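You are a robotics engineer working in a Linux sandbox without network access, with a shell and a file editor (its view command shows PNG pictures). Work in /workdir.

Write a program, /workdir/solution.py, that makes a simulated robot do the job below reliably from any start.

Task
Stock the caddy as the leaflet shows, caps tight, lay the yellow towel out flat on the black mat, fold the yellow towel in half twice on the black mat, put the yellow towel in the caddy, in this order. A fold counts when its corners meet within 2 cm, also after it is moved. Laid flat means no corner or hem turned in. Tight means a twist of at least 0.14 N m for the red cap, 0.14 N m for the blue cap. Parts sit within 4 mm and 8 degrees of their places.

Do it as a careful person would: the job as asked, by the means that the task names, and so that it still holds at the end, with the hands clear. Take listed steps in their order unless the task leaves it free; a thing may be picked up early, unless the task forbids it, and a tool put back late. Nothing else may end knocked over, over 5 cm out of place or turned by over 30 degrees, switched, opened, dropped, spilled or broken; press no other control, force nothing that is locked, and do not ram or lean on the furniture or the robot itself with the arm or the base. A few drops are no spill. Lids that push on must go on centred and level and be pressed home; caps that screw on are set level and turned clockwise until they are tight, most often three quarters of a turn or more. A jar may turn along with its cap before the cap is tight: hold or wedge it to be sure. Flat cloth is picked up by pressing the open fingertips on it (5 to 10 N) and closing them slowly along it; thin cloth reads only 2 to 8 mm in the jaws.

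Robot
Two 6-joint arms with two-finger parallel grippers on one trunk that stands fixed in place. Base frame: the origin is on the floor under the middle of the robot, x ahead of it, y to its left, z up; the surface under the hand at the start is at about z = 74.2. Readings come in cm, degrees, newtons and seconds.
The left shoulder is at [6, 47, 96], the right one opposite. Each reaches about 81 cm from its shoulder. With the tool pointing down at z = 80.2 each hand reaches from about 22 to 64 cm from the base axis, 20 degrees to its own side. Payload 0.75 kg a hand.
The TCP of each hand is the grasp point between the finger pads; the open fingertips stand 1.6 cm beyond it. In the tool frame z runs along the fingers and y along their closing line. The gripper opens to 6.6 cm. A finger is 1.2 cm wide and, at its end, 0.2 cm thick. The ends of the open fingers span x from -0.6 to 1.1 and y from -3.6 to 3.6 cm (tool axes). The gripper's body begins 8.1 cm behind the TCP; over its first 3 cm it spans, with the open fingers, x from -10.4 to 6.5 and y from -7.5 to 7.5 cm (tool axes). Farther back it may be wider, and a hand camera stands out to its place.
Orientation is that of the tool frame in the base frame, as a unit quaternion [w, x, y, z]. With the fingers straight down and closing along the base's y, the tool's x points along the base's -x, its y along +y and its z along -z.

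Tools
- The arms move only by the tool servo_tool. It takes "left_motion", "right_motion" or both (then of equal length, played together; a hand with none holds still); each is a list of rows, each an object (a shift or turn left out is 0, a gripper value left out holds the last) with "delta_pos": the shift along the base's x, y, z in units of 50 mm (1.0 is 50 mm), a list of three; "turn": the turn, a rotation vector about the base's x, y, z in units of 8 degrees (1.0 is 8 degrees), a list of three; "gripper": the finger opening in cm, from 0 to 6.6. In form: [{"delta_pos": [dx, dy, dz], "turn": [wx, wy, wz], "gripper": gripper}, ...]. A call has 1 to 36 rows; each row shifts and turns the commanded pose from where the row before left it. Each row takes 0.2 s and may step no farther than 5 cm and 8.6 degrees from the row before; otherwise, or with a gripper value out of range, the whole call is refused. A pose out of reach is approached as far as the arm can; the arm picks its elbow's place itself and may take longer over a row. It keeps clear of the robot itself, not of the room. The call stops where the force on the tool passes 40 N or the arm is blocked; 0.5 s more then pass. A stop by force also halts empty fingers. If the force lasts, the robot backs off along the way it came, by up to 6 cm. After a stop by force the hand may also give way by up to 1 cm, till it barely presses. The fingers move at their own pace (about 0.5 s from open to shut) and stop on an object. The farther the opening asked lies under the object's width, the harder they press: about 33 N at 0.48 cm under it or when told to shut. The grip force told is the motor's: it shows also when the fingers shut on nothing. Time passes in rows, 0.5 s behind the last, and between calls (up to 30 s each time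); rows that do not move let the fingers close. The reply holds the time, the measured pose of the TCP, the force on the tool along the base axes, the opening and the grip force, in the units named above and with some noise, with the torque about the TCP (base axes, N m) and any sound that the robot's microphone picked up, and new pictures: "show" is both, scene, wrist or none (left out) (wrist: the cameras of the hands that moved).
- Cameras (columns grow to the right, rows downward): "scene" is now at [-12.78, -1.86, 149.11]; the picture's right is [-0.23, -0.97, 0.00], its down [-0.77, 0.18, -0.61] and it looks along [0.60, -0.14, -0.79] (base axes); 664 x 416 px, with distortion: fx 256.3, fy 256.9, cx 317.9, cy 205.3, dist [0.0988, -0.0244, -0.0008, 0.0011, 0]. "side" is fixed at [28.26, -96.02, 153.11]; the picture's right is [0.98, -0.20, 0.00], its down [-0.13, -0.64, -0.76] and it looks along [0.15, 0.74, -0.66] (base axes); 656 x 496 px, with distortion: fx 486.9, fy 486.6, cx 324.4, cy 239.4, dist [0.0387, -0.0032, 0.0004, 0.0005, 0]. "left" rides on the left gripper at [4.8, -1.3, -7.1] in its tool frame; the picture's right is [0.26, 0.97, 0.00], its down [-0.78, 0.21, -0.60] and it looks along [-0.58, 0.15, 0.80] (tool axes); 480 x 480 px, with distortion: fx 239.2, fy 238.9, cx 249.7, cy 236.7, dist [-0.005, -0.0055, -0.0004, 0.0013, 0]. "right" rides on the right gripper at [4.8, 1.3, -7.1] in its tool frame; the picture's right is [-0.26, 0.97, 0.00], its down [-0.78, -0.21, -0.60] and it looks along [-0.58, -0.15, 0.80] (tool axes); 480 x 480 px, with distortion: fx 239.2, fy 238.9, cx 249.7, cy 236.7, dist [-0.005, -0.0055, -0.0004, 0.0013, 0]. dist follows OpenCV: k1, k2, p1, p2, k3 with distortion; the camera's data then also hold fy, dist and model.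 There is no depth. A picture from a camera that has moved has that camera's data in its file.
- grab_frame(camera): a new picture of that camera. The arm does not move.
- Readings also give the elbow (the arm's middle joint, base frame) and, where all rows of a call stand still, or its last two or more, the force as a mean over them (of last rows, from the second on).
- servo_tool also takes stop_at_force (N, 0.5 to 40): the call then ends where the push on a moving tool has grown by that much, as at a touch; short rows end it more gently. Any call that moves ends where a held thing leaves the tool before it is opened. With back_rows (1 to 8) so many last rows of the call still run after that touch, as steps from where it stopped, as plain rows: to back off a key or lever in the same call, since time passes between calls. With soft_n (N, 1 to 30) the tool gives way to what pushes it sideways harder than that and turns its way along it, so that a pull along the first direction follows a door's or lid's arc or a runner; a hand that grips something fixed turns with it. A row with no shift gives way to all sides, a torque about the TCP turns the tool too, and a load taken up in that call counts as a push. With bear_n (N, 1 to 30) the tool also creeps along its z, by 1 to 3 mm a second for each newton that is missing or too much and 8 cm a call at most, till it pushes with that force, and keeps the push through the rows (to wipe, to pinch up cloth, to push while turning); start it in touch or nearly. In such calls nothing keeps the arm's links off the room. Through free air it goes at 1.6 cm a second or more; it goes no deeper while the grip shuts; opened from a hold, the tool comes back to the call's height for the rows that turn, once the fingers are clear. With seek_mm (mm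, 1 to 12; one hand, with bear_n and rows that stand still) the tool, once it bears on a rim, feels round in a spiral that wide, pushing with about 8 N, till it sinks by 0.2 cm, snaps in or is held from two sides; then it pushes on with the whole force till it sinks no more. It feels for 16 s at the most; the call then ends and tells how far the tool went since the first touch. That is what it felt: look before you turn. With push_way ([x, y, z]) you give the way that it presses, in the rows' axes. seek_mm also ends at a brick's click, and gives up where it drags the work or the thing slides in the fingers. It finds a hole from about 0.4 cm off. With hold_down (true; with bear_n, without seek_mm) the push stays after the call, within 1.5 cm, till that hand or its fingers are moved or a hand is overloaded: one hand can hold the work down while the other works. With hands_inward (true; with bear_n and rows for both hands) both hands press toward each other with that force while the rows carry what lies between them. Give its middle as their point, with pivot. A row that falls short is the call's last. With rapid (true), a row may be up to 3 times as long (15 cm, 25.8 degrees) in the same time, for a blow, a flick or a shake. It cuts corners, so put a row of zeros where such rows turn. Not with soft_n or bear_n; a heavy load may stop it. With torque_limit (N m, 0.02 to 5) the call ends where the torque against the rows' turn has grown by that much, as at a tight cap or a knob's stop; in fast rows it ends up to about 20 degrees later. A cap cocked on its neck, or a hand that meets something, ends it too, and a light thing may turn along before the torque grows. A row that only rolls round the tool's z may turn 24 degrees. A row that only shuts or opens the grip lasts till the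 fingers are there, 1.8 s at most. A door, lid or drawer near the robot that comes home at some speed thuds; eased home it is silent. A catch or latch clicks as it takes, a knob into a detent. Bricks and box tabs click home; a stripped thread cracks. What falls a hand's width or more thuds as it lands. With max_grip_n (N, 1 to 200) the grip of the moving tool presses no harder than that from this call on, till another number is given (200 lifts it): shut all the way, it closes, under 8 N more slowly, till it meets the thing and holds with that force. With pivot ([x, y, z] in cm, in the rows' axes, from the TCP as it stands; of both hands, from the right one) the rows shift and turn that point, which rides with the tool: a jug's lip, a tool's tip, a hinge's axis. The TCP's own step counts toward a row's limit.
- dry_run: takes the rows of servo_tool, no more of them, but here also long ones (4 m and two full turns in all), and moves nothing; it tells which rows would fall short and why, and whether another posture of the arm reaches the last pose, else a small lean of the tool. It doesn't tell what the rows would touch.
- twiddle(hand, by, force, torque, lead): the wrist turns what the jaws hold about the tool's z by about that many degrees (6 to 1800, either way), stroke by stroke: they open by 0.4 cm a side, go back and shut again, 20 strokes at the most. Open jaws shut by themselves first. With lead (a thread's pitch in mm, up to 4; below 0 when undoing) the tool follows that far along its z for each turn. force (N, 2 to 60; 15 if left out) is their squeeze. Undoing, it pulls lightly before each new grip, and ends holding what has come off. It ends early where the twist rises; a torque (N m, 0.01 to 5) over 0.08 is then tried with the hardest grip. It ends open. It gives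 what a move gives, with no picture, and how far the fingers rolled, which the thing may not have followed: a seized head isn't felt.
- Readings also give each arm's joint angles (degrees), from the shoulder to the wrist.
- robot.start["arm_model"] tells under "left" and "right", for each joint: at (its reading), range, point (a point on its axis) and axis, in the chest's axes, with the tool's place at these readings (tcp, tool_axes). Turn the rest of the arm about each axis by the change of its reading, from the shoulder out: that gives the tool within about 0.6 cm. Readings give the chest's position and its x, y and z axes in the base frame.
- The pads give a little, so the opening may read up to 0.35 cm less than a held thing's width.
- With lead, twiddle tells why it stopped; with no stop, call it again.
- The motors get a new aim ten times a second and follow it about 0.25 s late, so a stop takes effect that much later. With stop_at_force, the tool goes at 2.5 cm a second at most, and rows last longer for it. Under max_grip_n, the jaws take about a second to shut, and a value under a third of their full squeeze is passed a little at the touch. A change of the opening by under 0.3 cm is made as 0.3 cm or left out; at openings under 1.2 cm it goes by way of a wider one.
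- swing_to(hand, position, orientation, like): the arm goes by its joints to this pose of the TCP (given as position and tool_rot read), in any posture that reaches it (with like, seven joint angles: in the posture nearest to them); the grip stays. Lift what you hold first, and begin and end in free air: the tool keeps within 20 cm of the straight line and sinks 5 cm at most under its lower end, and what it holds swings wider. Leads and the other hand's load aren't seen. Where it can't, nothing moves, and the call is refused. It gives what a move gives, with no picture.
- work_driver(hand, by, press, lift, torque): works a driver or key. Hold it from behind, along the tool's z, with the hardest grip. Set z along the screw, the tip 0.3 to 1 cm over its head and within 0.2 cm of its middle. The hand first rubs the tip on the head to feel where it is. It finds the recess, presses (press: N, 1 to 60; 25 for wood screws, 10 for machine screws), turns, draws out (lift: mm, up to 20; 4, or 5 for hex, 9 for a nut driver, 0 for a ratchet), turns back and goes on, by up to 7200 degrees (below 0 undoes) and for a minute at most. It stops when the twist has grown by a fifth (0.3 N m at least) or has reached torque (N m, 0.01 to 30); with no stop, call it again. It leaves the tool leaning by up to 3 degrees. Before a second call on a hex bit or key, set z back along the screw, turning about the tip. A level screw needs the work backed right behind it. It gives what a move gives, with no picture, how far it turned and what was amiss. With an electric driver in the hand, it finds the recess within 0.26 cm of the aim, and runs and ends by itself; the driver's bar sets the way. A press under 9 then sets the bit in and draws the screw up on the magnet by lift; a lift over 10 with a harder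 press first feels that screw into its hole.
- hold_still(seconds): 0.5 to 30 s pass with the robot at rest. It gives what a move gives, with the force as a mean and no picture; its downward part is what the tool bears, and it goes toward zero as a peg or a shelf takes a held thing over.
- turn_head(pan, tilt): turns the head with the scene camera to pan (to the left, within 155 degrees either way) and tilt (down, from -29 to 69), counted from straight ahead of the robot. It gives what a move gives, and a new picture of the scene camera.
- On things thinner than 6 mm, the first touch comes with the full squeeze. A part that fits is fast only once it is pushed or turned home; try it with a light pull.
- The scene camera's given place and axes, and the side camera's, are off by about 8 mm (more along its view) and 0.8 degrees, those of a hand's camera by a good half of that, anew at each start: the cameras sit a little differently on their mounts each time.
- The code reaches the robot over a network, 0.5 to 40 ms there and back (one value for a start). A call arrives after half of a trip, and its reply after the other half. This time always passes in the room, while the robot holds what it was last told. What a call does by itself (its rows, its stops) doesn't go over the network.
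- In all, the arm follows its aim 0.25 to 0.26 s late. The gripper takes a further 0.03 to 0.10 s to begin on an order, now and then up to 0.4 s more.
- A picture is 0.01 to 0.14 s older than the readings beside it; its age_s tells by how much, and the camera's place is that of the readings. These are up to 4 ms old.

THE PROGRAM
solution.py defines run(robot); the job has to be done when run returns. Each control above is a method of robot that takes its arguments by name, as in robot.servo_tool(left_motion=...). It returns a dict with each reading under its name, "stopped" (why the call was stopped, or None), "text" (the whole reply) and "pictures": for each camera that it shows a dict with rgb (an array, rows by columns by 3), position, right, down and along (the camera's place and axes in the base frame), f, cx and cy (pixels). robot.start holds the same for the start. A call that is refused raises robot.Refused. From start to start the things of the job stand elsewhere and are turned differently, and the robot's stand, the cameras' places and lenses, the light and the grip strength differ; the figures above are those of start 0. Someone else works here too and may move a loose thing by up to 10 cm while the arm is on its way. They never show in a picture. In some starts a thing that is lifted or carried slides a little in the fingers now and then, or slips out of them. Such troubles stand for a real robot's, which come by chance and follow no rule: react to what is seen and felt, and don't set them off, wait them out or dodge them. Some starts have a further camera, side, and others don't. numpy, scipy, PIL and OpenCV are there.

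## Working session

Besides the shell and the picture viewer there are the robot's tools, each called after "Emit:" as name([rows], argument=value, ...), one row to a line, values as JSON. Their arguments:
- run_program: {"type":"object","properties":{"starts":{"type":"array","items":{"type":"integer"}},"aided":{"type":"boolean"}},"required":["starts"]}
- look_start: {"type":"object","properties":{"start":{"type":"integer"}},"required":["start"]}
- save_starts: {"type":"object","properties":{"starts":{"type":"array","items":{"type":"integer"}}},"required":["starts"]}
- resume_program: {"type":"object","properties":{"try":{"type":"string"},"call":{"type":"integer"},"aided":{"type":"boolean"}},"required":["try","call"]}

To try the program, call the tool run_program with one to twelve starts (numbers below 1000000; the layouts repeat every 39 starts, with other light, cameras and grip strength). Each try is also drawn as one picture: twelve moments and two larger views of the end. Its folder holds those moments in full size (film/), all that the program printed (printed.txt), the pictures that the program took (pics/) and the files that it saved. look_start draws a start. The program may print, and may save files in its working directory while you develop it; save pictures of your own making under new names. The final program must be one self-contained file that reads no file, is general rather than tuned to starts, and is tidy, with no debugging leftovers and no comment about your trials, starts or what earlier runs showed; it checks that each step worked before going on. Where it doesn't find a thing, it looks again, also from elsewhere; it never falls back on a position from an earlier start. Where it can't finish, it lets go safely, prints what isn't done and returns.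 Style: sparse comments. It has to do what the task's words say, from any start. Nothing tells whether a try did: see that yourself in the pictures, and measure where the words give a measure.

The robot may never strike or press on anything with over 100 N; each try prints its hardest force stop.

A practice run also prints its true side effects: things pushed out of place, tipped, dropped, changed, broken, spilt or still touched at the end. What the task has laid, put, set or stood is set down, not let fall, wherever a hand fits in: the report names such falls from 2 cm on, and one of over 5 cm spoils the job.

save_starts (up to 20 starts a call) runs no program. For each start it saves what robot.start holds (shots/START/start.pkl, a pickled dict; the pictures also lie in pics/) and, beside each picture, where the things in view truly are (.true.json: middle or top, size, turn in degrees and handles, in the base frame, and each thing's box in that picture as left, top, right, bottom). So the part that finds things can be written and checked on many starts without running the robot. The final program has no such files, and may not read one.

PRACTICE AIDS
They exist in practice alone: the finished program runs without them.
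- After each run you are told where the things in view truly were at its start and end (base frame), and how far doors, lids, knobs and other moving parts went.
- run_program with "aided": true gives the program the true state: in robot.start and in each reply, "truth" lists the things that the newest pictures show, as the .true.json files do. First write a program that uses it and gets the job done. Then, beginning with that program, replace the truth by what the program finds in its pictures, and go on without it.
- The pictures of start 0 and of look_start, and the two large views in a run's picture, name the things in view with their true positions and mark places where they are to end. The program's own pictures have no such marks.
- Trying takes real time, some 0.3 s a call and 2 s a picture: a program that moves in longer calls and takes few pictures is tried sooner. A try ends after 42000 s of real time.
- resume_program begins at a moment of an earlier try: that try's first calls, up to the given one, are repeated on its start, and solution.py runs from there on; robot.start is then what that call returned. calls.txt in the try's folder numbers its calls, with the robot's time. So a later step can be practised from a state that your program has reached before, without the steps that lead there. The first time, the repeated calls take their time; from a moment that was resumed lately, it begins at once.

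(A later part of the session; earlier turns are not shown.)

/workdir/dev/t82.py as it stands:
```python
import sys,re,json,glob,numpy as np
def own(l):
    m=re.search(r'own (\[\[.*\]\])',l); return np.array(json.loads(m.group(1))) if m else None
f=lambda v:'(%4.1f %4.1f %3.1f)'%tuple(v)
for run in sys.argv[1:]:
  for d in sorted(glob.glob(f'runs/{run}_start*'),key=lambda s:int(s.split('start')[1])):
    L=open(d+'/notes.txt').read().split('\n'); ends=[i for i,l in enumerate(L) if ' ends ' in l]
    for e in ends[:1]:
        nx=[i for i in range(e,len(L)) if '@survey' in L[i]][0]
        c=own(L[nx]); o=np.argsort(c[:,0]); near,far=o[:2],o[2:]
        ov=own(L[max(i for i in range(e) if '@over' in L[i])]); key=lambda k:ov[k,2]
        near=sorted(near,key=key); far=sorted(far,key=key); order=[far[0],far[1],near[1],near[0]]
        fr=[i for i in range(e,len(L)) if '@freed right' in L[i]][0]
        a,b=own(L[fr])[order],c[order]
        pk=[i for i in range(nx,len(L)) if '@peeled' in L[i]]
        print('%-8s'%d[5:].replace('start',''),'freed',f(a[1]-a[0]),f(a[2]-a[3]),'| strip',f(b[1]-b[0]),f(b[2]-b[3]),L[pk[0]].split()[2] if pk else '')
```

Emit:
run_program(starts=[0,3,5,7,10,12,14,16,20,26,30,36], aided=true)

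```text
start 0: the program ran to its end; ended at 809 s after 629 calls; force stops 0; side effects: none; picture: runs/062_start0/film.png
truly, at the start (base frame, cm): red sample bottle middle [42.7, 34.9, 78.3], turned 135.0 degrees; blue sample bottle middle [41.1, 21.8, 78.3], turned -28.0 degrees; red cap middle [26.6, 22.5, 74.8], turned 170.0 degrees; blue cap middle [32.8, 34.2, 74.8], turned -126.0 degrees; yellow towel middle [53.1, 29.8, 76.1], its own corners [[47.7, 30.5, 74.1], [47.2, 19.0, 74.1], [52.9, 20.0, 75.8], [55.8, 44.0, 74.1]], 20% lying open; black mat top [44.5, -8.0, 74.2], turned -90.0 degrees; caddy top [38.0, -44.5, 74.4], turned -90.0 degrees
truly, at the end (base frame, cm): red sample bottle middle [52.7, -38.7, 78.7], turned -147.0 degrees; blue sample bottle middle [52.7, -50.2, 78.7], turned 46.0 degrees; red cap middle [52.7, -38.7, 82.5], turned -79.0 degrees; blue cap middle [52.7, -50.2, 82.5], turned -63.0 degrees; yellow towel middle [36.8, -45.6, 76.0], its own corners [[29.4, -51.9, 74.5], [29.6, -52.1, 74.6], [30.0, -52.6, 75.2], [29.2, -51.3, 74.5]], 17% lying open; black mat top [44.5, -8.0, 74.2], turned -90.0 degrees; caddy top [38.2, -44.5, 74.4], turned -90.0 degrees; caddy middle [41.7, -44.5, 75.8], turned -90.0 degrees
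Done.

start 3: the program ran to its end; ended at 908 s after 696 calls; force stops 1, the hardest at 40 N; side effects: none; picture: runs/062_start3/film.png
truly, at the start (base frame, cm): red sample bottle middle [33.5, 22.6, 78.3], turned 60.0 degrees; blue sample bottle middle [42.2, 11.7, 78.3], turned 65.0 degrees; red cap middle [25.9, 15.7, 74.8], turned -158.0 degrees; blue cap middle [40.7, 34.8, 74.8], turned -97.0 degrees; yellow towel middle [56.2, 18.2, 75.9], its own corners [[49.7, 17.5, 74.1], [51.1, 6.1, 74.1], [60.5, 9.9, 75.0], [56.0, 30.6, 74.2]], 23% lying open; black mat top [44.5, -18.0, 74.2], turned -90.0 degrees; caddy top [38.0, -54.5, 74.4], turned -90.0 degrees
truly, at the end (base frame, cm): red sample bottle middle [52.7, -48.7, 78.7], turned 157.0 degrees; blue sample bottle middle [52.8, -60.3, 78.7], turned 76.0 degrees; red cap middle [52.7, -48.7, 82.5], turned -53.0 degrees; blue cap middle [52.8, -60.3, 82.5], turned -107.0 degrees; yellow towel middle [43.6, -14.6, 74.4], its own corners [[58.7, 2.3, 74.8], [60.4, -29.5, 74.3], [28.5, -31.3, 75.1], [26.7, 0.6, 75.0]], 99% lying open; black mat top [44.5, -18.0, 74.2], turned -90.0 degrees; caddy top [38.2, -54.5, 74.4], turned -90.0 degrees; caddy middle [41.7, -54.5, 75.8], turned -90.0 degrees
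r)
  File "solution.py", line 1822, in fold_and_stow
    folder.fold_once(*folder.flatten())
    ~~~~~~~~~~~~~~~~^^^^^^^^^^^^^^^^^^^
  File "solution.py", line 1614, in fold_once
    if clock() > OPT["stop"] - 200: raise RuntimeError("time")  #dbg
                                    ^^^^^^^^^^^^^^^^^^^^^^^^^^
RuntimeError: time

start 5: the program ran to its end; ended at 991 s after 748 calls; force stops 1, the hardest at 40 N; side effects: none; picture: runs/062_start5/film.png
truly, at the start (base frame, cm): red sample bottle middle [30.6, 12.4, 78.3], turned 79.0 degrees; blue sample bottle middle [36.7, 20.4, 78.3], turned -44.0 degrees; red cap middle [39.5, 11.3, 74.8], turned -114.0 degrees; blue cap middle [38.3, 32.0, 74.8], turned -3.0 degrees; yellow towel middle [58.5, 22.6, 76.0], its own corners [[52.6, 23.1, 74.1], [54.1, 11.5, 74.1], [55.0, 14.3, 77.4], [60.0, 36.5, 74.1]], 21% lying open; black mat top [44.5, -18.0, 74.2], turned -90.0 degrees; caddy top [38.0, -54.5, 74.4], turned -90.0 degrees; caddy middle [41.5, -54.5, 75.8], turned -90.0 degrees
truly, at the end (base frame, cm): red sample bottle middle [52.7, -48.7, 78.7], turned -167.0 degrees; blue sample bottle middle [52.6, -60.3, 78.7], turned 48.0 degrees; red cap middle [52.7, -48.7, 82.5], turned -13.0 degrees; blue cap middle [52.6, -60.3, 82.5], turned 61.0 degrees; yellow towel middle [44.0, -15.1, 74.4], its own corners [[60.3, 1.4, 74.3], [28.0, 1.0, 75.2], [27.9, -31.5, 75.0], [59.6, -30.3, 75.2]], 100% lying open; black mat top [44.5, -18.0, 74.2], turned -90.0 degrees; caddy top [38.1, -54.5, 74.4], turned -90.0 degrees; caddy middle [41.6, -54.5, 75.8], turned -90.0 degrees
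r)
  File "solution.py", line 1822, in fold_and_stow
    folder.fold_once(*folder.flatten())
    ~~~~~~~~~~~~~~~~^^^^^^^^^^^^^^^^^^^
  File "solution.py", line 1614, in fold_once
    if clock() > OPT["stop"] - 200: raise RuntimeError("time")  #dbg
                                    ^^^^^^^^^^^^^^^^^^^^^^^^^^
RuntimeError: time

start 7: the program ran to its end; ended at 964 s after 751 calls; force stops 2, the hardest at 40 N; side effects: none; picture: runs/062_start7/film.png
truly, at the start (base frame, cm): red sample bottle middle [34.0, 21.8, 78.3], turned -52.0 degrees; blue sample bottle middle [38.0, 33.0, 78.3], turned 41.0 degrees; red cap middle [49.2, 35.0, 74.8], turned 146.0 degrees; blue cap middle [43.6, 23.7, 74.8], turned -166.0 degrees; yellow towel middle [60.9, 28.4, 76.2], its own corners [[54.8, 28.2, 74.1], [56.4, 17.8, 74.1], [58.9, 20.5, 75.8], [63.0, 41.9, 74.1]], 19% lying open; black mat top [49.5, -8.0, 74.2], turned -90.0 degrees; caddy top [43.0, -44.5, 74.4], turned -90.0 degrees
truly, at the end (base frame, cm): red sample bottle middle [57.7, -38.6, 78.7], turned 82.0 degrees; blue sample bottle middle [57.7, -50.2, 78.7], turned 131.0 degrees; red cap middle [57.7, -38.6, 82.5], turned -105.0 degrees; blue cap middle [57.7, -50.2, 82.5], turned -69.0 degrees; yellow towel middle [47.1, -7.9, 74.4], its own corners [[30.3, -23.3, 74.4], [62.5, -24.4, 74.3], [63.5, 8.0, 75.0], [31.6, 8.1, 75.3]], 98% lying open; black mat top [49.5, -8.0, 74.2], turned -90.0 degrees; caddy top [43.1, -44.5, 74.4], turned -90.0 degrees; caddy middle [46.6, -44.5, 75.8], turned -90.0 degrees
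r)
  File "solution.py", line 1822, in fold_and_stow
    folder.fold_once(*folder.flatten())
    ~~~~~~~~~~~~~~~~^^^^^^^^^^^^^^^^^^^
  File "solution.py", line 1614, in fold_once
    if clock() > OPT["stop"] - 200: raise RuntimeError("time")  #dbg
                                    ^^^^^^^^^^^^^^^^^^^^^^^^^^
RuntimeError: time

start 10: the program ran to its end; ended at 848 s after 664 calls; force stops 0; side effects: none; picture: runs/062_start10/film.png
truly, at the start (base frame, cm): red sample bottle middle [35.8, 30.6, 78.3], turned -122.0 degrees; blue sample bottle middle [26.2, 40.3, 78.3], turned 93.0 degrees; red cap middle [39.5, 40.9, 74.8], turned 38.0 degrees; blue cap middle [34.9, 22.8, 74.8], turned 152.0 degrees; yellow towel middle [56.1, 29.8, 76.0], its own corners [[50.7, 27.7, 74.1], [54.9, 18.0, 74.1], [56.7, 20.4, 75.0], [50.5, 41.0, 74.1]], 20% lying open; black mat top [44.5, -8.0, 74.2], turned -90.0 degrees; caddy top [38.0, -44.5, 74.4], turned -90.0 degrees
truly, at the end (base frame, cm): red sample bottle middle [52.6, -38.8, 78.7], turned -7.0 degrees; blue sample bottle middle [52.6, -50.2, 78.7], turned 175.0 degrees; red cap middle [52.6, -38.8, 82.5], turned 131.0 degrees; blue cap middle [52.6, -50.2, 82.5], turned -101.0 degrees; yellow towel middle [37.8, -44.7, 75.9], its own corners [[30.5, -52.5, 74.5], [30.0, -50.8, 74.9], [30.2, -50.4, 76.3], [30.1, -51.0, 74.7]], 20% lying open; black mat top [44.5, -8.0, 74.2], turned -90.0 degrees; caddy top [38.1, -44.5, 74.4], turned -90.0 degrees; caddy middle [41.6, -44.5, 75.8], turned -90.0 degrees
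Done.

start 12: the program ran to its end; ended at 1121 s after 790 calls; force stops 0; side effects: wj towel on the floor; picture: runs/062_start12/film.png
truly, at the start (base frame, cm): red sample bottle middle [37.9, 13.8, 78.3], turned -33.0 degrees; blue sample bottle middle [36.9, 23.5, 78.3], turned -19.0 degrees; red cap middle [26.9, 14.1, 74.8], turned 46.0 degrees; blue cap middle [45.5, 8.1, 74.8], turned -168.0 degrees; yellow towel middle [59.1, 20.9, 76.0], its own corners [[52.9, 22.0, 74.1], [53.7, 11.3, 74.1], [56.6, 12.4, 75.0], [63.5, 33.5, 75.5]], 19% lying open; black mat top [44.5, -18.0, 74.2], turned -90.0 degrees; caddy top [38.0, -54.5, 74.4], turned -90.0 degrees; caddy middle [41.5, -54.5, 75.8], turned -90.0 degrees
truly, at the end (base frame, cm): red sample bottle middle [52.9, -48.7, 78.7], turned 67.0 degrees; blue sample bottle middle [52.8, -60.3, 78.7], turned 60.0 degrees; red cap middle [52.9, -48.7, 82.5], turned 157.0 degrees; blue cap middle [52.8, -60.3, 82.5], turned -81.0 degrees; yellow towel middle [7.1, -51.0, 1.1], its own corners [[-1.5, -40.7, 0.2], [16.0, -53.3, 3.5], [19.3, -49.5, 0.4], [1.2, -46.6, 0.1]], 29% lying open; black mat top [44.5, -18.0, 74.2], turned -90.0 degrees; caddy top [38.3, -54.4, 74.4], turned -90.0 degrees; caddy middle [41.8, -54.5, 75.8], turned -90.0 degrees
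Not done: laying out, folding and stowing the towel (the towel is not in sight).

start 14: the program ran to its end; ended at 1043 s after 798 calls; force stops 0; side effects: none; picture: runs/062_start14/film.png
truly, at the start (base frame, cm): red sample bottle middle [44.0, 35.6, 78.3], turned 144.0 degrees; blue sample bottle middle [36.8, 15.3, 78.3], turned 43.0 degrees; red cap middle [36.1, 39.0, 74.8], turned -126.0 degrees; blue cap middle [27.1, 20.3, 74.8], turned 170.0 degrees; yellow towel middle [58.7, 22.6, 76.0], its own corners [[52.9, 20.1, 74.1], [59.2, 10.7, 74.1], [63.2, 13.9, 74.1], [55.5, 37.1, 74.4]], 23% lying open; black mat top [44.5, -13.0, 74.2], turned -90.0 degrees; caddy top [38.0, -49.5, 74.4], turned -90.0 degrees
truly, at the end (base frame, cm): red sample bottle middle [52.7, -43.6, 78.7], turned -146.0 degrees; blue sample bottle middle [52.7, -55.3, 78.7], turned 143.0 degrees; red cap middle [52.7, -43.6, 82.5], turned -55.0 degrees; blue cap middle [52.7, -55.3, 82.5], turned -82.0 degrees; yellow towel middle [43.3, -9.4, 74.4], its own corners [[27.6, -25.5, 74.3], [59.5, -24.8, 76.2], [58.6, 7.2, 74.9], [28.0, 5.4, 74.3]], 98% lying open; black mat top [44.5, -13.0, 74.2], turned -90.0 degrees; caddy top [38.2, -49.5, 74.4], turned -90.0 degrees; caddy middle [41.7, -49.5, 75.8], turned -90.0 degrees
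r)
  File "solution.py", line 1822, in fold_and_stow
    folder.fold_once(*folder.flatten())
    ~~~~~~~~~~~~~~~~^^^^^^^^^^^^^^^^^^^
  File "solution.py", line 1614, in fold_once
    if clock() > OPT["stop"] - 200: raise RuntimeError("time")  #dbg
                                    ^^^^^^^^^^^^^^^^^^^^^^^^^^
RuntimeError: time

start 16: the program ran to its end; ended at 1112 s after 841 calls; force stops 3, the hardest at 54 N; side effects: none; picture: runs/062_start16/film.png
truly, at the start (base frame, cm): red sample bottle middle [49.1, 8.6, 78.3], turned -49.0 degrees; blue sample bottle middle [45.7, 30.2, 78.3], turned -163.0 degrees; red cap middle [40.8, 14.6, 74.8], turned -170.0 degrees; blue cap middle [35.8, 29.4, 74.8], turned -141.0 degrees; yellow towel middle [58.6, 23.0, 76.0], its own corners [[53.1, 19.9, 74.1], [57.2, 10.5, 74.3], [62.2, 14.6, 75.6], [56.1, 37.7, 74.7]], 20% lying open; black mat top [49.5, -18.0, 74.2], turned -90.0 degrees; caddy top [43.0, -54.5, 74.4], turned -90.0 degrees
truly, at the end (base frame, cm): red sample bottle middle [57.8, -48.6, 78.7], turned 51.0 degrees; blue sample bottle middle [57.8, -60.3, 78.7], turned 65.0 degrees; red cap middle [57.8, -48.6, 82.5], turned -69.0 degrees; blue cap middle [57.8, -60.3, 82.5], turned -47.0 degrees; yellow towel middle [53.9, 2.7, 74.3], its own corners [[68.5, -15.1, 74.3], [37.3, -10.7, 75.3], [40.1, 20.9, 74.1], [68.2, 14.6, 74.8]], 96% lying open; black mat top [49.5, -18.0, 74.2], turned -90.0 degrees; caddy top [43.3, -54.5, 74.4], turned -90.0 degrees; caddy middle [46.8, -54.5, 75.8], turned -90.0 degrees
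lution.py", line 1822, in fold_and_stow
    folder.fold_once(*folder.flatten())
                      ~~~~~~~~~~~~~~^^
  File "solution.py", line 1545, in flatten
    if clock() > OPT["stop"]: self.state(); raise RuntimeError("time")  #dbg
                                            ^^^^^^^^^^^^^^^^^^^^^^^^^^
RuntimeError: time

start 20: the program ran to its end; ended at 844 s after 643 calls; force stops 0; side effects: none; picture: runs/062_start20/film.png
truly, at the start (base frame, cm): red sample bottle middle [27.9, 6.1, 78.3], turned 79.0 degrees; blue sample bottle middle [40.9, 20.6, 78.3], turned 6.0 degrees; red cap middle [41.6, 4.1, 74.8], turned -142.0 degrees; blue cap middle [40.2, 13.6, 74.8], turned 116.0 degrees; yellow towel middle [58.5, 14.8, 76.1], its own corners [[52.4, 14.6, 74.1], [54.2, 3.3, 74.1], [57.4, 5.9, 78.8], [61.2, 29.0, 74.1]], 21% lying open; black mat top [44.5, -23.0, 74.2], turned -90.0 degrees; caddy top [38.0, -59.5, 74.4], turned -90.0 degrees; caddy middle [41.5, -59.5, 75.8], turned -90.0 degrees
truly, at the end (base frame, cm): red sample bottle middle [52.7, -53.7, 78.7], turned -162.0 degrees; blue sample bottle middle [52.7, -65.4, 78.7], turned 93.0 degrees; red cap middle [52.7, -53.7, 82.5], turned -34.0 degrees; blue cap middle [52.7, -65.4, 82.5], turned -164.0 degrees; yellow towel middle [36.9, -60.2, 75.9], its own corners [[31.4, -67.4, 75.2], [29.5, -66.4, 75.0], [29.7, -66.4, 74.5], [30.0, -66.0, 76.1]], 18% lying open; black mat top [44.5, -23.0, 74.2], turned -90.0 degrees; caddy top [38.2, -59.5, 74.4], turned -90.0 degrees; caddy middle [41.7, -59.5, 75.8], turned -90.0 degrees
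Done.

start 26: the program ran to its end; ended at 1013 s after 752 calls; force stops 0; side effects: none; picture: runs/062_start26/film.png
truly, at the start (base frame, cm): red sample bottle middle [45.5, 9.1, 78.3], turned -8.0 degrees; blue sample bottle middle [42.4, 27.7, 78.3], turned -114.0 degrees; red cap middle [41.0, 18.7, 74.8], turned -18.0 degrees; blue cap middle [32.4, 16.0, 74.8], turned -156.0 degrees; yellow towel middle [64.1, 17.5, 76.0], its own corners [[57.9, 17.9, 74.1], [59.8, 6.8, 74.1], [61.4, 10.0, 76.3], [67.3, 31.7, 74.2]], 19% lying open; black mat top [49.5, -18.0, 74.2], turned -90.0 degrees; caddy top [43.0, -54.5, 74.4], turned -90.0 degrees
truly, at the end (base frame, cm): red sample bottle middle [57.9, -48.7, 78.7], turned 110.0 degrees; blue sample bottle middle [57.8, -60.3, 78.7], turned -22.0 degrees; red cap middle [57.9, -48.7, 82.5], turned 95.0 degrees; blue cap middle [57.8, -60.3, 82.5], turned -42.0 degrees; yellow towel middle [41.7, -55.0, 75.8], its own corners [[35.7, -62.7, 74.5], [38.1, -63.9, 75.8], [34.9, -61.7, 74.8], [35.7, -62.9, 74.8]], 19% lying open; black mat top [49.5, -18.0, 74.2], turned -90.0 degrees; caddy top [43.3, -54.4, 74.4], turned -90.0 degrees; caddy middle [46.8, -54.5, 75.8], turned -90.0 degrees
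Done.

start 30: the program ran to its end; ended at 1121 s after 881 calls; force stops 0; side effects: none; picture: runs/062_start30/film.png
truly, at the start (base frame, cm): red sample bottle middle [32.4, 17.9, 78.3], turned 18.0 degrees; blue sample bottle middle [48.4, 21.6, 78.3], turned -91.0 degrees; red cap middle [47.8, 33.6, 74.8], turned -41.0 degrees; blue cap middle [46.8, 14.6, 74.8], turned -1.0 degrees; yellow towel middle [60.2, 26.8, 76.2], its own corners [[54.6, 24.3, 74.1], [61.6, 16.4, 74.1], [60.1, 19.1, 79.0], [62.0, 41.2, 75.0]], 19% lying open; black mat top [49.5, -13.0, 74.2], turned -90.0 degrees; caddy top [43.0, -49.5, 74.4], turned -90.0 degrees
truly, at the end (base frame, cm): red sample bottle middle [57.7, -43.7, 78.7], turned 120.0 degrees; blue sample bottle middle [57.8, -55.2, 78.7], turned 9.0 degrees; red cap middle [57.7, -43.7, 82.5], turned 32.0 degrees; blue cap middle [57.8, -55.2, 82.5], turned 78.0 degrees; yellow towel middle [47.0, -10.8, 74.4], its own corners [[62.1, -27.8, 74.3], [63.9, 4.3, 74.8], [31.3, 5.9, 74.5], [32.2, -25.7, 74.3]], 98% lying open; black mat top [49.5, -13.0, 74.2], turned -90.0 degrees; caddy top [43.2, -49.5, 74.4], turned -90.0 degrees; caddy middle [46.7, -49.5, 75.8], turned -90.0 degrees
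lution.py", line 1822, in fold_and_stow
    folder.fold_once(*folder.flatten())
                      ~~~~~~~~~~~~~~^^
  File "solution.py", line 1545, in flatten
    if clock() > OPT["stop"]: self.state(); raise RuntimeError("time")  #dbg
                                            ^^^^^^^^^^^^^^^^^^^^^^^^^^
RuntimeError: time

start 36: the program ran to its end; ended at 986 s after 763 calls; force stops 0; side effects: none; picture: runs/062_start36/film.png
truly, at the start (base frame, cm): red sample bottle middle [45.5, 17.7, 78.3], turned -88.0 degrees; blue sample bottle middle [41.1, 28.4, 78.3], turned -121.0 degrees; red cap middle [37.5, 18.4, 74.8], turned 89.0 degrees; blue cap middle [31.8, 11.8, 74.8], turned 22.0 degrees; yellow towel middle [59.9, 25.0, 76.0], its own corners [[54.1, 21.7, 74.1], [59.9, 13.2, 74.1], [65.6, 16.7, 74.1], [59.3, 38.2, 74.2]], 24% lying open; black mat top [49.5, -13.0, 74.2], turned -90.0 degrees; caddy top [43.0, -49.5, 74.4], turned -90.0 degrees
truly, at the end (base frame, cm): red sample bottle middle [57.7, -43.7, 78.7], turned 23.0 degrees; blue sample bottle middle [57.7, -55.3, 78.7], turned -22.0 degrees; red cap middle [57.7, -43.7, 82.5], turned -143.0 degrees; blue cap middle [57.7, -55.3, 82.5], turned 149.0 degrees; yellow towel middle [47.2, -9.6, 74.4], its own corners [[32.0, -25.2, 75.7], [30.7, 5.8, 74.8], [63.0, 7.2, 74.7], [63.3, -24.2, 74.3]], 96% lying open; black mat top [49.5, -13.0, 74.2], turned -90.0 degrees; caddy top [43.2, -49.5, 74.4], turned -90.0 degrees; caddy middle [46.7, -49.5, 75.8], turned -90.0 degrees
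r)
  File "solution.py", line 1822, in fold_and_stow
    folder.fold_once(*folder.flatten())
    ~~~~~~~~~~~~~~~~^^^^^^^^^^^^^^^^^^^
  File "solution.py", line 1614, in fold_once
    if clock() > OPT["stop"] - 200: raise RuntimeError("time")  #dbg
                                    ^^^^^^^^^^^^^^^^^^^^^^^^^^
RuntimeError: time
```

```bash
cd /workdir; for s in 0 3 5 7 10 12 14 16 20 26 30 36; do echo "== $s"; grep -E " (FAIL|verify|errors|dangle|LATE|@first|@peeled)" runs/062_start$s/notes.txt | sed 's/open .*//' | cut -c1-130; done
```

```text
== 0
453 @first [-0.24 0.19 0.00] [62.81 -19.43 74.40] 
453 verify True the corners of the first fold don't meet 600.50
463 @first [0.34 -0.06 0.00] [31.39 -19.90 74.40] 
463 verify True the corners of the first fold don't meet 618.80
510 @peeled 0.00 [34.11 -17.52 74.40] 
586 errors [-0.29 -0.37 0.00] 1.66 [-0.51 -0.40 0.00]
586 verify True the corners of the second fold don't meet 756.60
602 @peeled 0.00 [47.96 -18.60 74.40] 
607 dangle 13.00
608 verify True a corner of the towel slips out of the fingers 785.20
629 verify True the towel doesn't lie evenly folded in the caddy 809.40
== 3
467 FAIL stopped in row 22 (right hand): the force on the tool passed its limit at 40 N (the readings are from after the stop); th
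696 LATE
== 5
490 FAIL stopped in row 24 (right hand): the force on the tool passed its limit at 40 N (the readings are from after the stop); th
748 LATE
== 7
466 LATE
511 FAIL stopped in row 24 (right hand): the force on the tool passed its limit at 40 N (the readings are from after the stop); th
513 FAIL stopped in row 3 (right hand): the force on the tool passed its limit at 40 N (the readings are from after the stop); the
751 LATE
== 10
486 @first [-0.34 0.29 0.00] [61.23 -18.78 74.40] 
486 verify True the corners of the first fold don't meet 635.60
496 @first [0.49 -0.16 0.00] [29.52 -18.15 74.40] 
496 verify True the corners of the first fold don't meet 651.90
543 @peeled 0.00 [31.88 -15.82 74.40] 
621 errors [-0.15 0.25 0.00] 2.21 [0.07 -0.13 0.00]
621 verify True the corners of the second fold don't meet 796.60
637 @peeled 0.00 [48.12 -19.87 74.40] 
642 dangle 15.50
643 verify True a corner of the towel slips out of the fingers 823.60
664 verify True the towel doesn't lie evenly folded in the caddy 847.90
== 12
441 @first [-0.39 -0.16 0.00] [62.50 -19.29 74.40] 
441 verify True the corners of the first fold don't meet 591.80
451 @first [0.79 -0.76 0.00] [31.70 -20.39 74.40] 
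451 verify True the corners of the first fold don't meet 610.00
498 @peeled 0.00 [33.33 -16.71 74.40] 
576 errors [-0.70 0.08 0.00] 2.70 [-0.03 -0.53 0.00]
576 verify True the corners of the second fold don't meet 758.60
592 @peeled 0.00 [49.74 -20.20 74.40] 
597 dangle 30.00
598 verify False a corner of the towel slips out of the fingers 791.50
598 FAIL a corner of the towel slips out of the fingers
634 FAIL the towel is not where it was
649 FAIL the towel is not in sight
663 FAIL the towel is not in sight
677 FAIL the towel is not in sight
691 FAIL the towel is not in sight
705 FAIL the towel is not in sight
719 FAIL the towel is not in sight
733 FAIL the towel is not in sight
747 FAIL the towel is not in sight
761 FAIL the towel is not in sight
775 FAIL the towel is not in sight
789 FAIL the towel is not in sight
== 14
42 FAIL the red bottle is not where it was
452 @first [-0.54 0.09 0.00] [62.06 -17.40 74.40] 
452 verify True the corners of the first fold don't meet 591.10
462 @first [-0.36 0.59 0.00] [30.44 -17.33 74.40] 
462 verify True the corners of the first fold don't meet 609.30
509 @peeled 0.00 [32.83 -14.78 74.40] 
588 errors [-0.41 0.34 0.00] 2.91 [-0.12 -1.22 0.00]
588 verify False the corners of the second fold don't meet 758.60
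588 FAIL the corners of the second fold don't meet
798 LATE
== 16
474 FAIL the towel doesn't come into the fingers
502 LATE
568 LATE
612 FAIL stopped in row 23 (right hand): the force on the tool passed its limit at 40 N (the readings are from after the stop); th
== 20
465 @first [-0.14 0.29 0.00] [63.06 -18.68 74.40] 
465 verify True the corners of the first fold don't meet 621.20
475 @first [-0.86 -0.21 0.00] [31.24 -19.68 74.40] 
475 verify True the corners of the first fold don't meet 639.10
522 @peeled 0.00 [33.78 -18.00 74.40] 
600 errors [-0.52 0.20 0.00] 2.45 [0.04 0.04 0.00]
600 verify True the corners of the second fold don't meet 785.50
616 @peeled 0.00 [48.81 -20.58 74.40] 
621 dangle 15.50
622 verify True a corner of the towel slips out of the fingers 818.90
643 verify True the towel doesn't lie evenly folded in the caddy 844.20
== 26
519 LATE
563 @first [-0.44 1.04 0.00] [66.68 -15.02 74.40] 
563 verify True the corners of the first fold don't meet 766.20
573 @first [1.34 -1.01 0.00] [35.73 -18.15 74.40] 
573 verify True the corners of the first fold don't meet 784.20
609 @peeled 0.00 [36.93 -14.01 74.40] 
709 errors [-0.37 -0.01 0.00] 2.24 [-0.08 -0.36 0.00]
709 verify True the corners of the second fold don't meet 957.30
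725 @peeled 0.00 [50.31 -15.97 74.40] 
730 dangle 15.50
731 verify True a corner of the towel slips out of the fingers 987.80
752 verify True the towel doesn't lie evenly folded in the caddy 1013.30
== 30
523 LATE
574 LATE
634 @first [0.11 0.54 0.00] [67.76 -14.63 74.40] 
634 verify True the corners of the first fold don't meet 811.00
644 @first [-0.21 0.69 0.00] [35.83 -18.10 74.40] 
644 verify True the corners of the first fold don't meet 829.00
680 @peeled 0.00 [38.77 -16.19 74.40] 
745 errors [-3.74 -1.07 0.00] 5.61 [-0.12 -2.09 0.00]
745 verify False the corners of the second fold don't meet 945.40
745 FAIL the corners of the second fold don't meet
== 36
483 @first [-0.29 1.04 0.00] [65.77 -16.00 74.40] 
483 verify True the corners of the first fold don't meet 630.50
493 @first [0.19 -0.41 0.00] [34.43 -18.77 74.40] 
493 verify True the corners of the first fold don't meet 648.80
534 @peeled 0.00 [36.54 -15.88 74.40] 
598 errors [-3.13 -0.57 0.00] 5.32 [0.08 -1.89 0.00]
598 verify False the corners of the second fold don't meet 773.60
598 FAIL the corners of the second fold don't meet
```

```bash
cd /workdir; python3 dev/t82.py 062 2>&1 | tail -14; python3 dev/t73.py 062 2>&1 | head -150
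```

```text
062_0    freed ( 0.0  0.2 0.5) (-0.2  0.8 1.1) | strip ( 0.2  0.1 0.4) (-0.1  0.4 0.9) 0.00
062_3    freed ( 0.6  0.2 0.2) ( 0.8 -0.1 1.1) | strip ( 0.8  0.4 0.0) ( 1.0 -0.4 1.3) 
062_5    freed ( 0.5  0.9 0.5) ( 0.8  0.3 1.3) | strip ( 0.4  0.6 0.4) ( 0.8  0.3 1.3) 
062_7    freed (-0.6  0.6 0.2) ( 0.2 -0.4 1.0) | strip (-0.5  0.9 0.2) ( 0.3 -0.5 0.9) 
062_10   freed ( 0.8  0.3 -0.2) ( 1.8  0.2 1.6) | strip ( 0.7  0.4 -0.2) ( 1.5 -0.5 1.2) 0.00
062_12   freed ( 0.2  0.1 0.8) ( 0.6 -1.0 0.9) | strip ( 0.2  0.0 0.6) ( 0.5 -0.9 1.1) 0.00
062_14   freed ( 0.3  0.5 0.9) ( 1.2  0.0 2.1) | strip ( 0.2  0.4 0.9) ( 1.0 -0.5 1.7) 0.00
062_16   freed (-0.2 -0.1 1.3) ( 2.9 -0.1 0.1) | strip (-0.3 -0.1 1.2) ( 2.9 -0.1 0.1) 
062_20   freed ( 0.5  0.7 0.7) ( 0.2  1.4 0.6) | strip ( 0.7  0.6 0.8) ( 0.2  1.0 0.7) 0.00
062_26   freed ( 1.9  0.5 -0.3) ( 0.4  0.7 0.3) | strip ( 1.8  0.6 -0.5) ( 0.7 -0.6 0.0) 0.00
062_30   freed (-0.2 -0.5 1.8) (-1.2  0.0 1.1) | strip ( 0.0 -0.3 1.6) (-1.0 -0.5 1.2) 0.00
062_36   freed ( 0.0  1.2 0.2) ( 0.1  0.1 1.4) | strip (-0.2  1.8 -0.1) ( 0.0 -0.6 1.0) 0.00
062_start0 strip ( 0.2  0.1) (-0.1  0.4)
    @freed   4.4 L2-L1 (-0.1  0.1) L3-L4 ( 2.9 -0.2) L4-L1 (-4.3  1.0) z [0.3 0.6 2.  2.9]
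    @ironed  1.3 L2-L1 (-0.1  0.1) L3-L4 ( 0.9  0.1) L4-L1 (-1.3  0.3) z [0.3 0.5 1.6 1.7]
    @patted  1.5 L2-L1 (-0.2  0.1) L3-L4 ( 0.6 -0.9) L4-L1 (-1.0  1.1) z [0.3 0.5 1.3 2.4]
    @patted  1.1 L2-L1 (-0.2  0.1) L3-L4 ( 0.6  0.0) L4-L1 (-1.1  0.2) z [0.3 0.5 1.3 2. ]
    @survey  1.1 L2-L1 (-0.2  0.1) L3-L4 ( 0.6  0.0) L4-L1 (-1.1  0.2) z [0.3 0.5 1.3 2. ]
    @freed   1.6 L2-L1 (-0.1 -0.4) L3-L4 (-0.4  0.4) L4-L1 ( 1.0 -1.2) z [0.8 1.  1.7 2.8]
    @patted  1.5 L2-L1 ( 0.2 -0.6) L3-L4 (-0.4  0.5) L4-L1 ( 0.8 -1.3) z [0.5 0.5 0.6 1.2]
    @stowed  1.5 L2-L1 ( 0.2 -0.6) L3-L4 (-0.4  0.5) L4-L1 ( 0.8 -1.3) z [0.5 0.5 0.6 1.2]
062_start3 strip ( 0.8  0.4) ( 1.0 -0.4)
    @freed   24.3 L2-L1 (-2.3 -17.4) L3-L4 (-0.1 -19.2) L4-L1 (-1.5 -5.0) z [0.3 1.1 0.3 0.3]
    @freed   38.9 L2-L1 (-14.4 -19.0) L3-L4 (17.2 -8.0) L4-L1 (-7.4 -29.6) z [1.1 0.3 0.3 0.3]
    @freed   37.2 L2-L1 ( 0.9 -23.2) L3-L4 (-8.5 -24.7) L4-L1 (-21.6  2.9) z [2.2 0.7 2.4 0.1]
    @survey  37.2 L2-L1 ( 0.9 -23.2) L3-L4 (-8.5 -24.7) L4-L1 (-21.6  2.9) z [2.2 0.7 2.4 0.1]
    @freed   42.3 L2-L1 (-5.6 -30.7) L3-L4 ( 3.4 -29.4) L4-L1 (22.9 -3.7) z [2.1 0.3 0.9 0.5]
    @freed   45.3 L2-L1 ( 0.5 -31.6) L3-L4 ( 0.0 -31.1) L4-L1 (32.2  0.8) z [1.2 0.3 0.3 0.8]
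    @ironed  45.3 L2-L1 ( 0.5 -31.6) L3-L4 ( 0.1 -31.1) L4-L1 (32.2  0.8) z [1.2 0.3 0.3 0.8]
    @freed   45.2 L2-L1 ( 1.8 -31.9) L3-L4 ( 1.7 -31.8) L4-L1 (32.0  1.7) z [1.  1.1 0.3 0.8]
062_start5 strip ( 0.4  0.6) ( 0.8  0.3)
    @freed   26.0 L2-L1 (-5.9 -14.9) L3-L4 (-1.6 -22.3) L4-L1 (-4.6 -2.9) z [1.5 0.3 0.9 0.4]
    @freed   40.7 L2-L1 (-4.5 -26.8) L3-L4 (25.5 -16.9) L4-L1 (-20.9 -23.5) z [3.5 1.  0.3 0.7]
    @freed   44.9 L2-L1 (-32.5 -0.4) L3-L4 (-31.4 -1.2) L4-L1 ( 0.0 -30.9) z [0.1 0.8 0.3 1. ]
    @survey  44.9 L2-L1 (-32.5 -0.4) L3-L4 (-31.4 -1.2) L4-L1 ( 0.0 -30.9) z [0.1 0.8 0.3 1. ]
    @ironed  45.7 L2-L1 (-32.6 -0.4) L3-L4 (-31.8 -1.8) L4-L1 ( 0.0 -31.0) z [0.1 0.8 0.3 0.9]
    @freed   44.5 L2-L1 (-31.9  0.3) L3-L4 (-29.8  3.5) L4-L1 (-1.6 -32.3) z [0.3 1.2 0.3 0.6]
    @ironed  44.5 L2-L1 (-31.9  0.3) L3-L4 (-30.0  3.1) L4-L1 (-1.6 -32.3) z [0.3 1.2 0.3 0.6]
    @freed   44.4 L2-L1 (30.1  3.6) L3-L4 (23.3  5.6) L4-L1 ( 3.5 -31.9) z [1.1 2.7 0.6 0.4]
    @freed   46.1 L2-L1 (32.3  0.4) L3-L4 (31.1  1.6) L4-L1 (-0.1 -32.4) z [1.2 0.3 1.2 1. ]
    @ironed  46.2 L2-L1 (32.3  0.4) L3-L4 (31.7  1.2) L4-L1 (-0.1 -32.5) z [1.2 0.3 1.2 1. ]
062_start7 strip (-0.5  0.9) ( 0.3 -0.5)
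    @freed   25.5 L2-L1 ( 6.7 -9.6) L3-L4 ( 9.7 -17.4) L4-L1 ( 3.6 -4.3) z [0.5 0.6 1.9 0.4]
    @freed   40.1 L2-L1 (-5.4 -25.6) L3-L4 (25.3 -17.2) L4-L1 (-18.6 -22.3) z [1.8 0.7 0.3 0.3]
    @freed   44.0 L2-L1 (-27.4 -1.4) L3-L4 (-32.2 -1.9) L4-L1 ( 2.5 -30.5) z [1.3 1.2 1.  0.3]
    @survey  44.0 L2-L1 (-27.4 -1.4) L3-L4 (-32.2 -1.9) L4-L1 ( 2.5 -30.5) z [1.3 1.2 1.  0.3]
    @ironed  44.0 L2-L1 (-27.4 -1.4) L3-L4 (-32.4 -1.8) L4-L1 ( 2.7 -30.6) z [1.3 1.2 0.9 0.3]
    @ironed  43.9 L2-L1 (-28.1 -0.5) L3-L4 (-32.4 -1.8) L4-L1 ( 2.8 -30.6) z [1.3 1.1 0.9 0.3]
    @freed   45.0 L2-L1 (-32.1 -1.4) L3-L4 (-32.4  0.5) L4-L1 ( 0.5 -32.3) z [1.1 1.1 0.3 0.3]
    @freed   45.6 L2-L1 (-31.9  0.1) L3-L4 (-32.2  1.1) L4-L1 (-1.0 -32.4) z [1.  1.3 0.4 0.3]
062_start10 strip ( 0.7  0.4) ( 1.5 -0.5)
    @freed   4.7 L2-L1 ( 0.3  0.4) L3-L4 ( 2.4  0.0) L4-L1 (-4.4  0.6) z [1.  0.9 0.7 2.4]
    @ironed  1.6 L2-L1 ( 0.3  0.3) L3-L4 (-0.1 -0.4) L4-L1 (-1.2  0.6) z [0.9 0.8 0.8 1.8]
    @patted  1.7 L2-L1 ( 0.3  0.4) L3-L4 ( 0.0 -0.4) L4-L1 (-1.4  0.4) z [0.9 0.8 0.7 1.8]
    @patted  1.9 L2-L1 ( 0.3  0.3) L3-L4 ( 0.1 -0.4) L4-L1 (-1.6  0.3) z [0.8 0.8 0.7 1.8]
    @survey  1.5 L2-L1 ( 0.8  0.3) L3-L4 (-0.2 -0.4) L4-L1 (-0.5  0.5) z [0.8 0.8 0.8 1.8]
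    @freed   2.6 L2-L1 ( 0.0 -1.9) L3-L4 (-0.4 -0.9) L4-L1 ( 0.0  0.7) z [1.5 1.  2.3 4.1]
    @patted  2.1 L2-L1 ( 0.4 -1.5) L3-L4 (-0.2 -0.4) L4-L1 ( 0.1  0.6) z [0.7 0.5 0.9 2.3]
    @stowed  2.1 L2-L1 ( 0.4 -1.5) L3-L4 (-0.2 -0.4) L4-L1 ( 0.1  0.6) z [0.7 0.5 0.9 2.3]
062_start12 strip ( 0.2  0.0) ( 0.5 -0.9)
    @freed   5.1 L2-L1 (-1.6 -1.5) L3-L4 ( 2.9 -0.8) L4-L1 (-5.0 -0.8) z [0.4 0.5 0.5 2. ]
    @ironed  4.6 L2-L1 (-1.6 -1.5) L3-L4 ( 2.5 -1.0) L4-L1 (-4.5 -0.9) z [0.3 0.4 0.3 1.3]
    @patted  4.7 L2-L1 (-1.6 -1.5) L3-L4 ( 2.4 -0.8) L4-L1 (-4.5 -1.2) z [0.3 0.3 0.3 1. ]
    @patted  4.8 L2-L1 (-1.7 -1.5) L3-L4 ( 2.6 -0.7) L4-L1 (-4.6 -1.3) z [0.3 0.4 0.3 1. ]
    @survey  2.5 L2-L1 (-0.6 -1.6) L3-L4 ( 2.5 -0.2) L4-L1 (-1.6 -0.8) z [0.3 0.4 0.3 1.2]
    @freed   5.3 L2-L1 (-0.9 -3.5) L3-L4 ( 3.6 -3.7) L4-L1 (-5.1 -1.4) z [0.3 1.9 4.2 2.5]
    @freed   6.5 L2-L1 ( 0.8 -4.9) L3-L4 ( 3.9  0.6) L4-L1 (-1.7 -6.3) z [0.3 8.1 8.3 7.8]
062_start14 strip ( 0.2  0.4) ( 1.0 -0.5)
    @freed   5.0 L2-L1 (-0.8 -0.2) L3-L4 ( 2.8  1.0) L4-L1 (-4.9  1.1) z [0.4 1.2 0.8 0.7]
    @ironed  3.0 L2-L1 (-0.8 -0.2) L3-L4 ( 0.6  0.1) L4-L1 (-2.6  1.5) z [0.3 1.2 0.7 0.8]
    @patted  3.0 L2-L1 (-0.8 -0.2) L3-L4 ( 0.7  0.2) L4-L1 (-2.7  1.4) z [0.3 1.2 0.7 0.9]
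    @patted  3.2 L2-L1 (-0.8 -0.2) L3-L4 ( 1.0  0.4) L4-L1 (-3.0  1.2) z [0.3 1.2 0.7 0.9]
    @survey  2.5 L2-L1 (-0.1  0.3) L3-L4 ( 0.7  0.4) L4-L1 (-1.5  2.0) z [0.3 1.2 0.7 1. ]
    @freed   12.8 L2-L1 ( 3.3  3.1) L3-L4 (-1.1 -3.2) L4-L1 ( 5.6 -6.4) z [0.3 1.  0.3 0.3]
    @freed   32.2 L2-L1 (-4.8 -2.8) L3-L4 (-8.3  3.6) L4-L1 (-2.1 25.3) z [0.4 0.9 0.7 0.3]
    @freed   44.4 L2-L1 ( 4.4 29.3) L3-L4 ( 1.3 31.1) L4-L1 (-28.5 -0.5) z [3.6 0.9 0.1 0.3]
    @freed   45.1 L2-L1 (-0.9 32.0) L3-L4 ( 1.1 30.6) L4-L1 (-31.9 -0.7) z [2.2 0.9 0.3 0.3]
    @ironed  45.1 L2-L1 (-0.9 32.0) L3-L4 ( 0.4 30.9) L4-L1 (-31.9 -0.7) z [2.2 0.9 0.3 0.3]
062_start16 strip (-0.3 -0.1) ( 2.9 -0.1)
    @freed   26.2 L2-L1 ( 1.2 -14.7) L3-L4 (-2.7 -19.8) L4-L1 (-2.7 -5.8) z [0.3 1.5 1.4 0.3]
    @freed   38.4 L2-L1 (-17.1 -21.7) L3-L4 (13.9 -10.9) L4-L1 (-8.4 -27.1) z [1.9 0.3 1.9 0.4]
    @freed   38.9 L2-L1 (-0.7 -25.5) L3-L4 (-2.3 -12.2) L4-L1 (-28.2 -12.0) z [0.8 1.7 0.3 0.3]
    @survey  38.9 L2-L1 (-0.7 -25.5) L3-L4 (-2.3 -12.2) L4-L1 (-28.2 -12.0) z [0.8 1.7 0.3 0.3]
    @ironed  38.7 L2-L1 (-0.4 -25.6) L3-L4 (-1.8 -12.6) L4-L1 (-27.9 -12.2) z [0.8 1.7 0.3 0.3]
    @ironed  38.0 L2-L1 (-1.5 -25.3) L3-L4 (-2.9 -10.2) L4-L1 (-27.9 -12.1) z [0.8 1.6 0.3 0.3]
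    @freed   45.9 L2-L1 (31.2 -4.4) L3-L4 (28.1 -6.3) L4-L1 ( 2.8 31.6) z [1.3 0.3 0.8 0.1]
062_start20 strip ( 0.7  0.6) ( 0.2  1.0)
    @freed   4.2 L2-L1 (-1.2 -0.7) L3-L4 ( 1.9  1.8) L4-L1 (-4.2 -0.2) z [0.3 1.2 2.9 2. ]
    @ironed  3.0 L2-L1 (-1.2 -0.7) L3-L4 ( 1.7  1.1) L4-L1 (-3.0 -0.3) z [0.3 1.2 0.9 1.4]
    @patted  3.2 L2-L1 (-1.2 -0.7) L3-L4 ( 1.8  1.1) L4-L1 (-3.2 -0.4) z [0.3 1.1 0.9 1.4]
    @patted  3.5 L2-L1 (-1.2 -0.7) L3-L4 ( 2.0  1.3) L4-L1 (-3.4 -0.6) z [0.3 1.1 0.8 1.4]
    @survey  1.9 L2-L1 (-0.6 -0.5) L3-L4 ( 1.5  1.2) L4-L1 (-1.7 -0.1) z [0.3 1.1 0.7 1.5]
    @freed   1.8 L2-L1 ( 0.2  0.3) L3-L4 ( 0.8 -1.2) L4-L1 ( 1.0  1.3) z [1.5 2.6 3.5 3.2]
    @patted  2.1 L2-L1 (-0.2  0.0) L3-L4 ( 1.4 -1.4) L4-L1 ( 0.3  0.4) z [0.5 1.  1.2 2.1]
    @stowed  2.1 L2-L1 (-0.2  0.0) L3-L4 ( 1.4 -1.4) L4-L1 ( 0.3  0.4) z [0.5 1.  1.2 2.1]
062_start26 strip ( 1.8  0.6) ( 0.7 -0.6)
    @freed   4.4 L2-L1 ( 0.7  0.5) L3-L4 ( 2.9  0.9) L4-L1 (-3.3 -1.3) z [1.2 1.1 2.9 2.2]
    @ironed  2.8 L2-L1 (-0.2  0.4) L3-L4 ( 1.9  0.4) L4-L1 (-2.8 -0.3) z [0.9 0.8 2.2 2.4]
    @patted  2.9 L2-L1 (-0.2  0.3) L3-L4 ( 1.9  0.4) L4-L1 (-2.9 -0.5) z [0.9 0.9 2.2 2.5]
    @patted  3.1 L2-L1 (-0.3  0.1) L3-L4 ( 1.8  0.4) L4-L1 (-3.0 -0.7) z [0.9 0.9 2.2 2.4]
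    @survey  1.4 L2-L1 ( 0.1  0.2) L3-L4 ( 1.4  0.2) L4-L1 (-0.8  0.4) z [0.7 0.8 2.  2.8]
    @freed   2.4 L2-L1 (-1.3  0.9) L3-L4 ( 0.3 -0.9) L4-L1 (-1.7  1.7) z [1.7 0.5 1.8 2.2]
    @patted  3.9 L2-L1 (-2.4  1.2) L3-L4 ( 0.8 -1.2) L4-L1 (-3.2  2.2) z [1.8 0.5 0.8 0.8]
    @stowed  3.9 L2-L1 (-2.4  1.2) L3-L4 ( 0.8 -1.2) L4-L1 (-3.2  2.2) z [1.8 0.5 0.8 0.8]
062_start30 strip ( 0.0 -0.3) (-1.0 -0.5)
    @freed   5.8 L2-L1 (-1.4 -0.8) L3-L4 ( 4.2  1.2) L4-L1 (-5.7  1.2) z [0.3 2.  1.2 1.6]
    @ironed  4.0 L2-L1 (-1.3 -1.2) L3-L4 ( 3.0  0.9) L4-L1 (-3.7  1.4) z [0.3 1.9 1.  2. ]
    @patted  4.2 L2-L1 (-1.3 -1.2) L3-L4 ( 3.3  1.1) L4-L1 (-4.0  1.2) z [0.3 1.9 1.  2. ]
    @patted  4.3 L2-L1 (-1.3 -1.2) L3-L4 ( 3.5  1.2) L4-L1 (-4.2  1.1) z [0.3 1.9 1.  2.1]
    @survey  4.3 L2-L1 (-1.3 -1.2) L3-L4 ( 3.5  1.2) L4-L1 (-4.2  1.1) z [0.3 1.9 1.  2.1]
    @freed   22.4 L2-L1 ( 5.7 11.1) L3-L4 (-2.0 16.1) L4-L1 ( 5.4 -11.3) z [0.3 1.4 1.3 2.5]
    @freed   38.1 L2-L1 (18.6 24.6) L3-L4 (-12.0 10.9) L4-L1 (23.8 -13.1) z [1.4 2.9 1.6 1.2]
    @freed   42.1 L2-L1 (-1.3 29.8) L3-L4 (-1.8 31.6) L4-L1 (-27.8 -1.6) z [3.1 2.6 0.8 0.3]
    @freed   45.7 L2-L1 ( 1.8 32.1) L3-L4 (-0.9 31.6) L4-L1 (-29.9  2.1) z [0.3 0.8 0.5 0.3]
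062_start36 strip (-0.2  1.8) ( 0.0 -0.6)
    @freed   5.1 L2-L1 (-2.0 -0.6) L3-L4 ( 1.7 -0.3) L4-L1 (-5.0  0.9) z [0.8 0.7 3.5 2.5]
    @ironed  4.1 L2-L1 (-2.0 -1.8) L3-L4 ( 2.6 -0.4) L4-L1 (-4.1  0.0) z [0.8 0.3 2.1 1.2]
    @patted  4.1 L2-L1 (-2.0 -1.8) L3-L4 ( 2.4 -0.5) L4-L1 (-4.1  0.0) z [0.8 0.3 2.1 1.2]
    @patted  4.3 L2-L1 (-2.0 -1.8) L3-L4 ( 2.6 -0.4) L4-L1 (-4.3 -0.1) z [0.8 0.3 2.  1.2]
    @survey  4.3 L2-L1 (-2.0 -1.8) L3-L4 ( 2.6 -0.4) L4-L1 (-4.3 -0.1) z [0.8 0.3 2.  1.2]
    @freed   30.2 L2-L1 ( 4.4 19.5) L3-L4 (-12.6 16.0) L4-L1 ( 2.7 -10.7) z [0.3 1.1 1.1 1.2]
    @freed   41.2 L2-L1 ( 8.0 28.4) L3-L4 (-23.4 18.4) L4-L1 (11.7 -12.6) z [0.9 2.4 2.4 0.3]
    @freed   43.1 L2-L1 (31.5  2.6) L3-L4 (30.0  3.1) L4-L1 ( 3.6 -30.1) z [0.6 0.8 0.9 1.3]
    @ironed  43.5 L2-L1 (31.5  2.6) L3-L4 (30.0  3.7) L4-L1 ( 3.5 -30.7) z [0.6 0.8 0.9 1.4]
    @freed   44.8 L2-L1 (32.3  1.4) L3-L4 (31.3  1.0) L4-L1 ( 1.3 -31.0) z [0.8 0.7 0.3 1.7]
```

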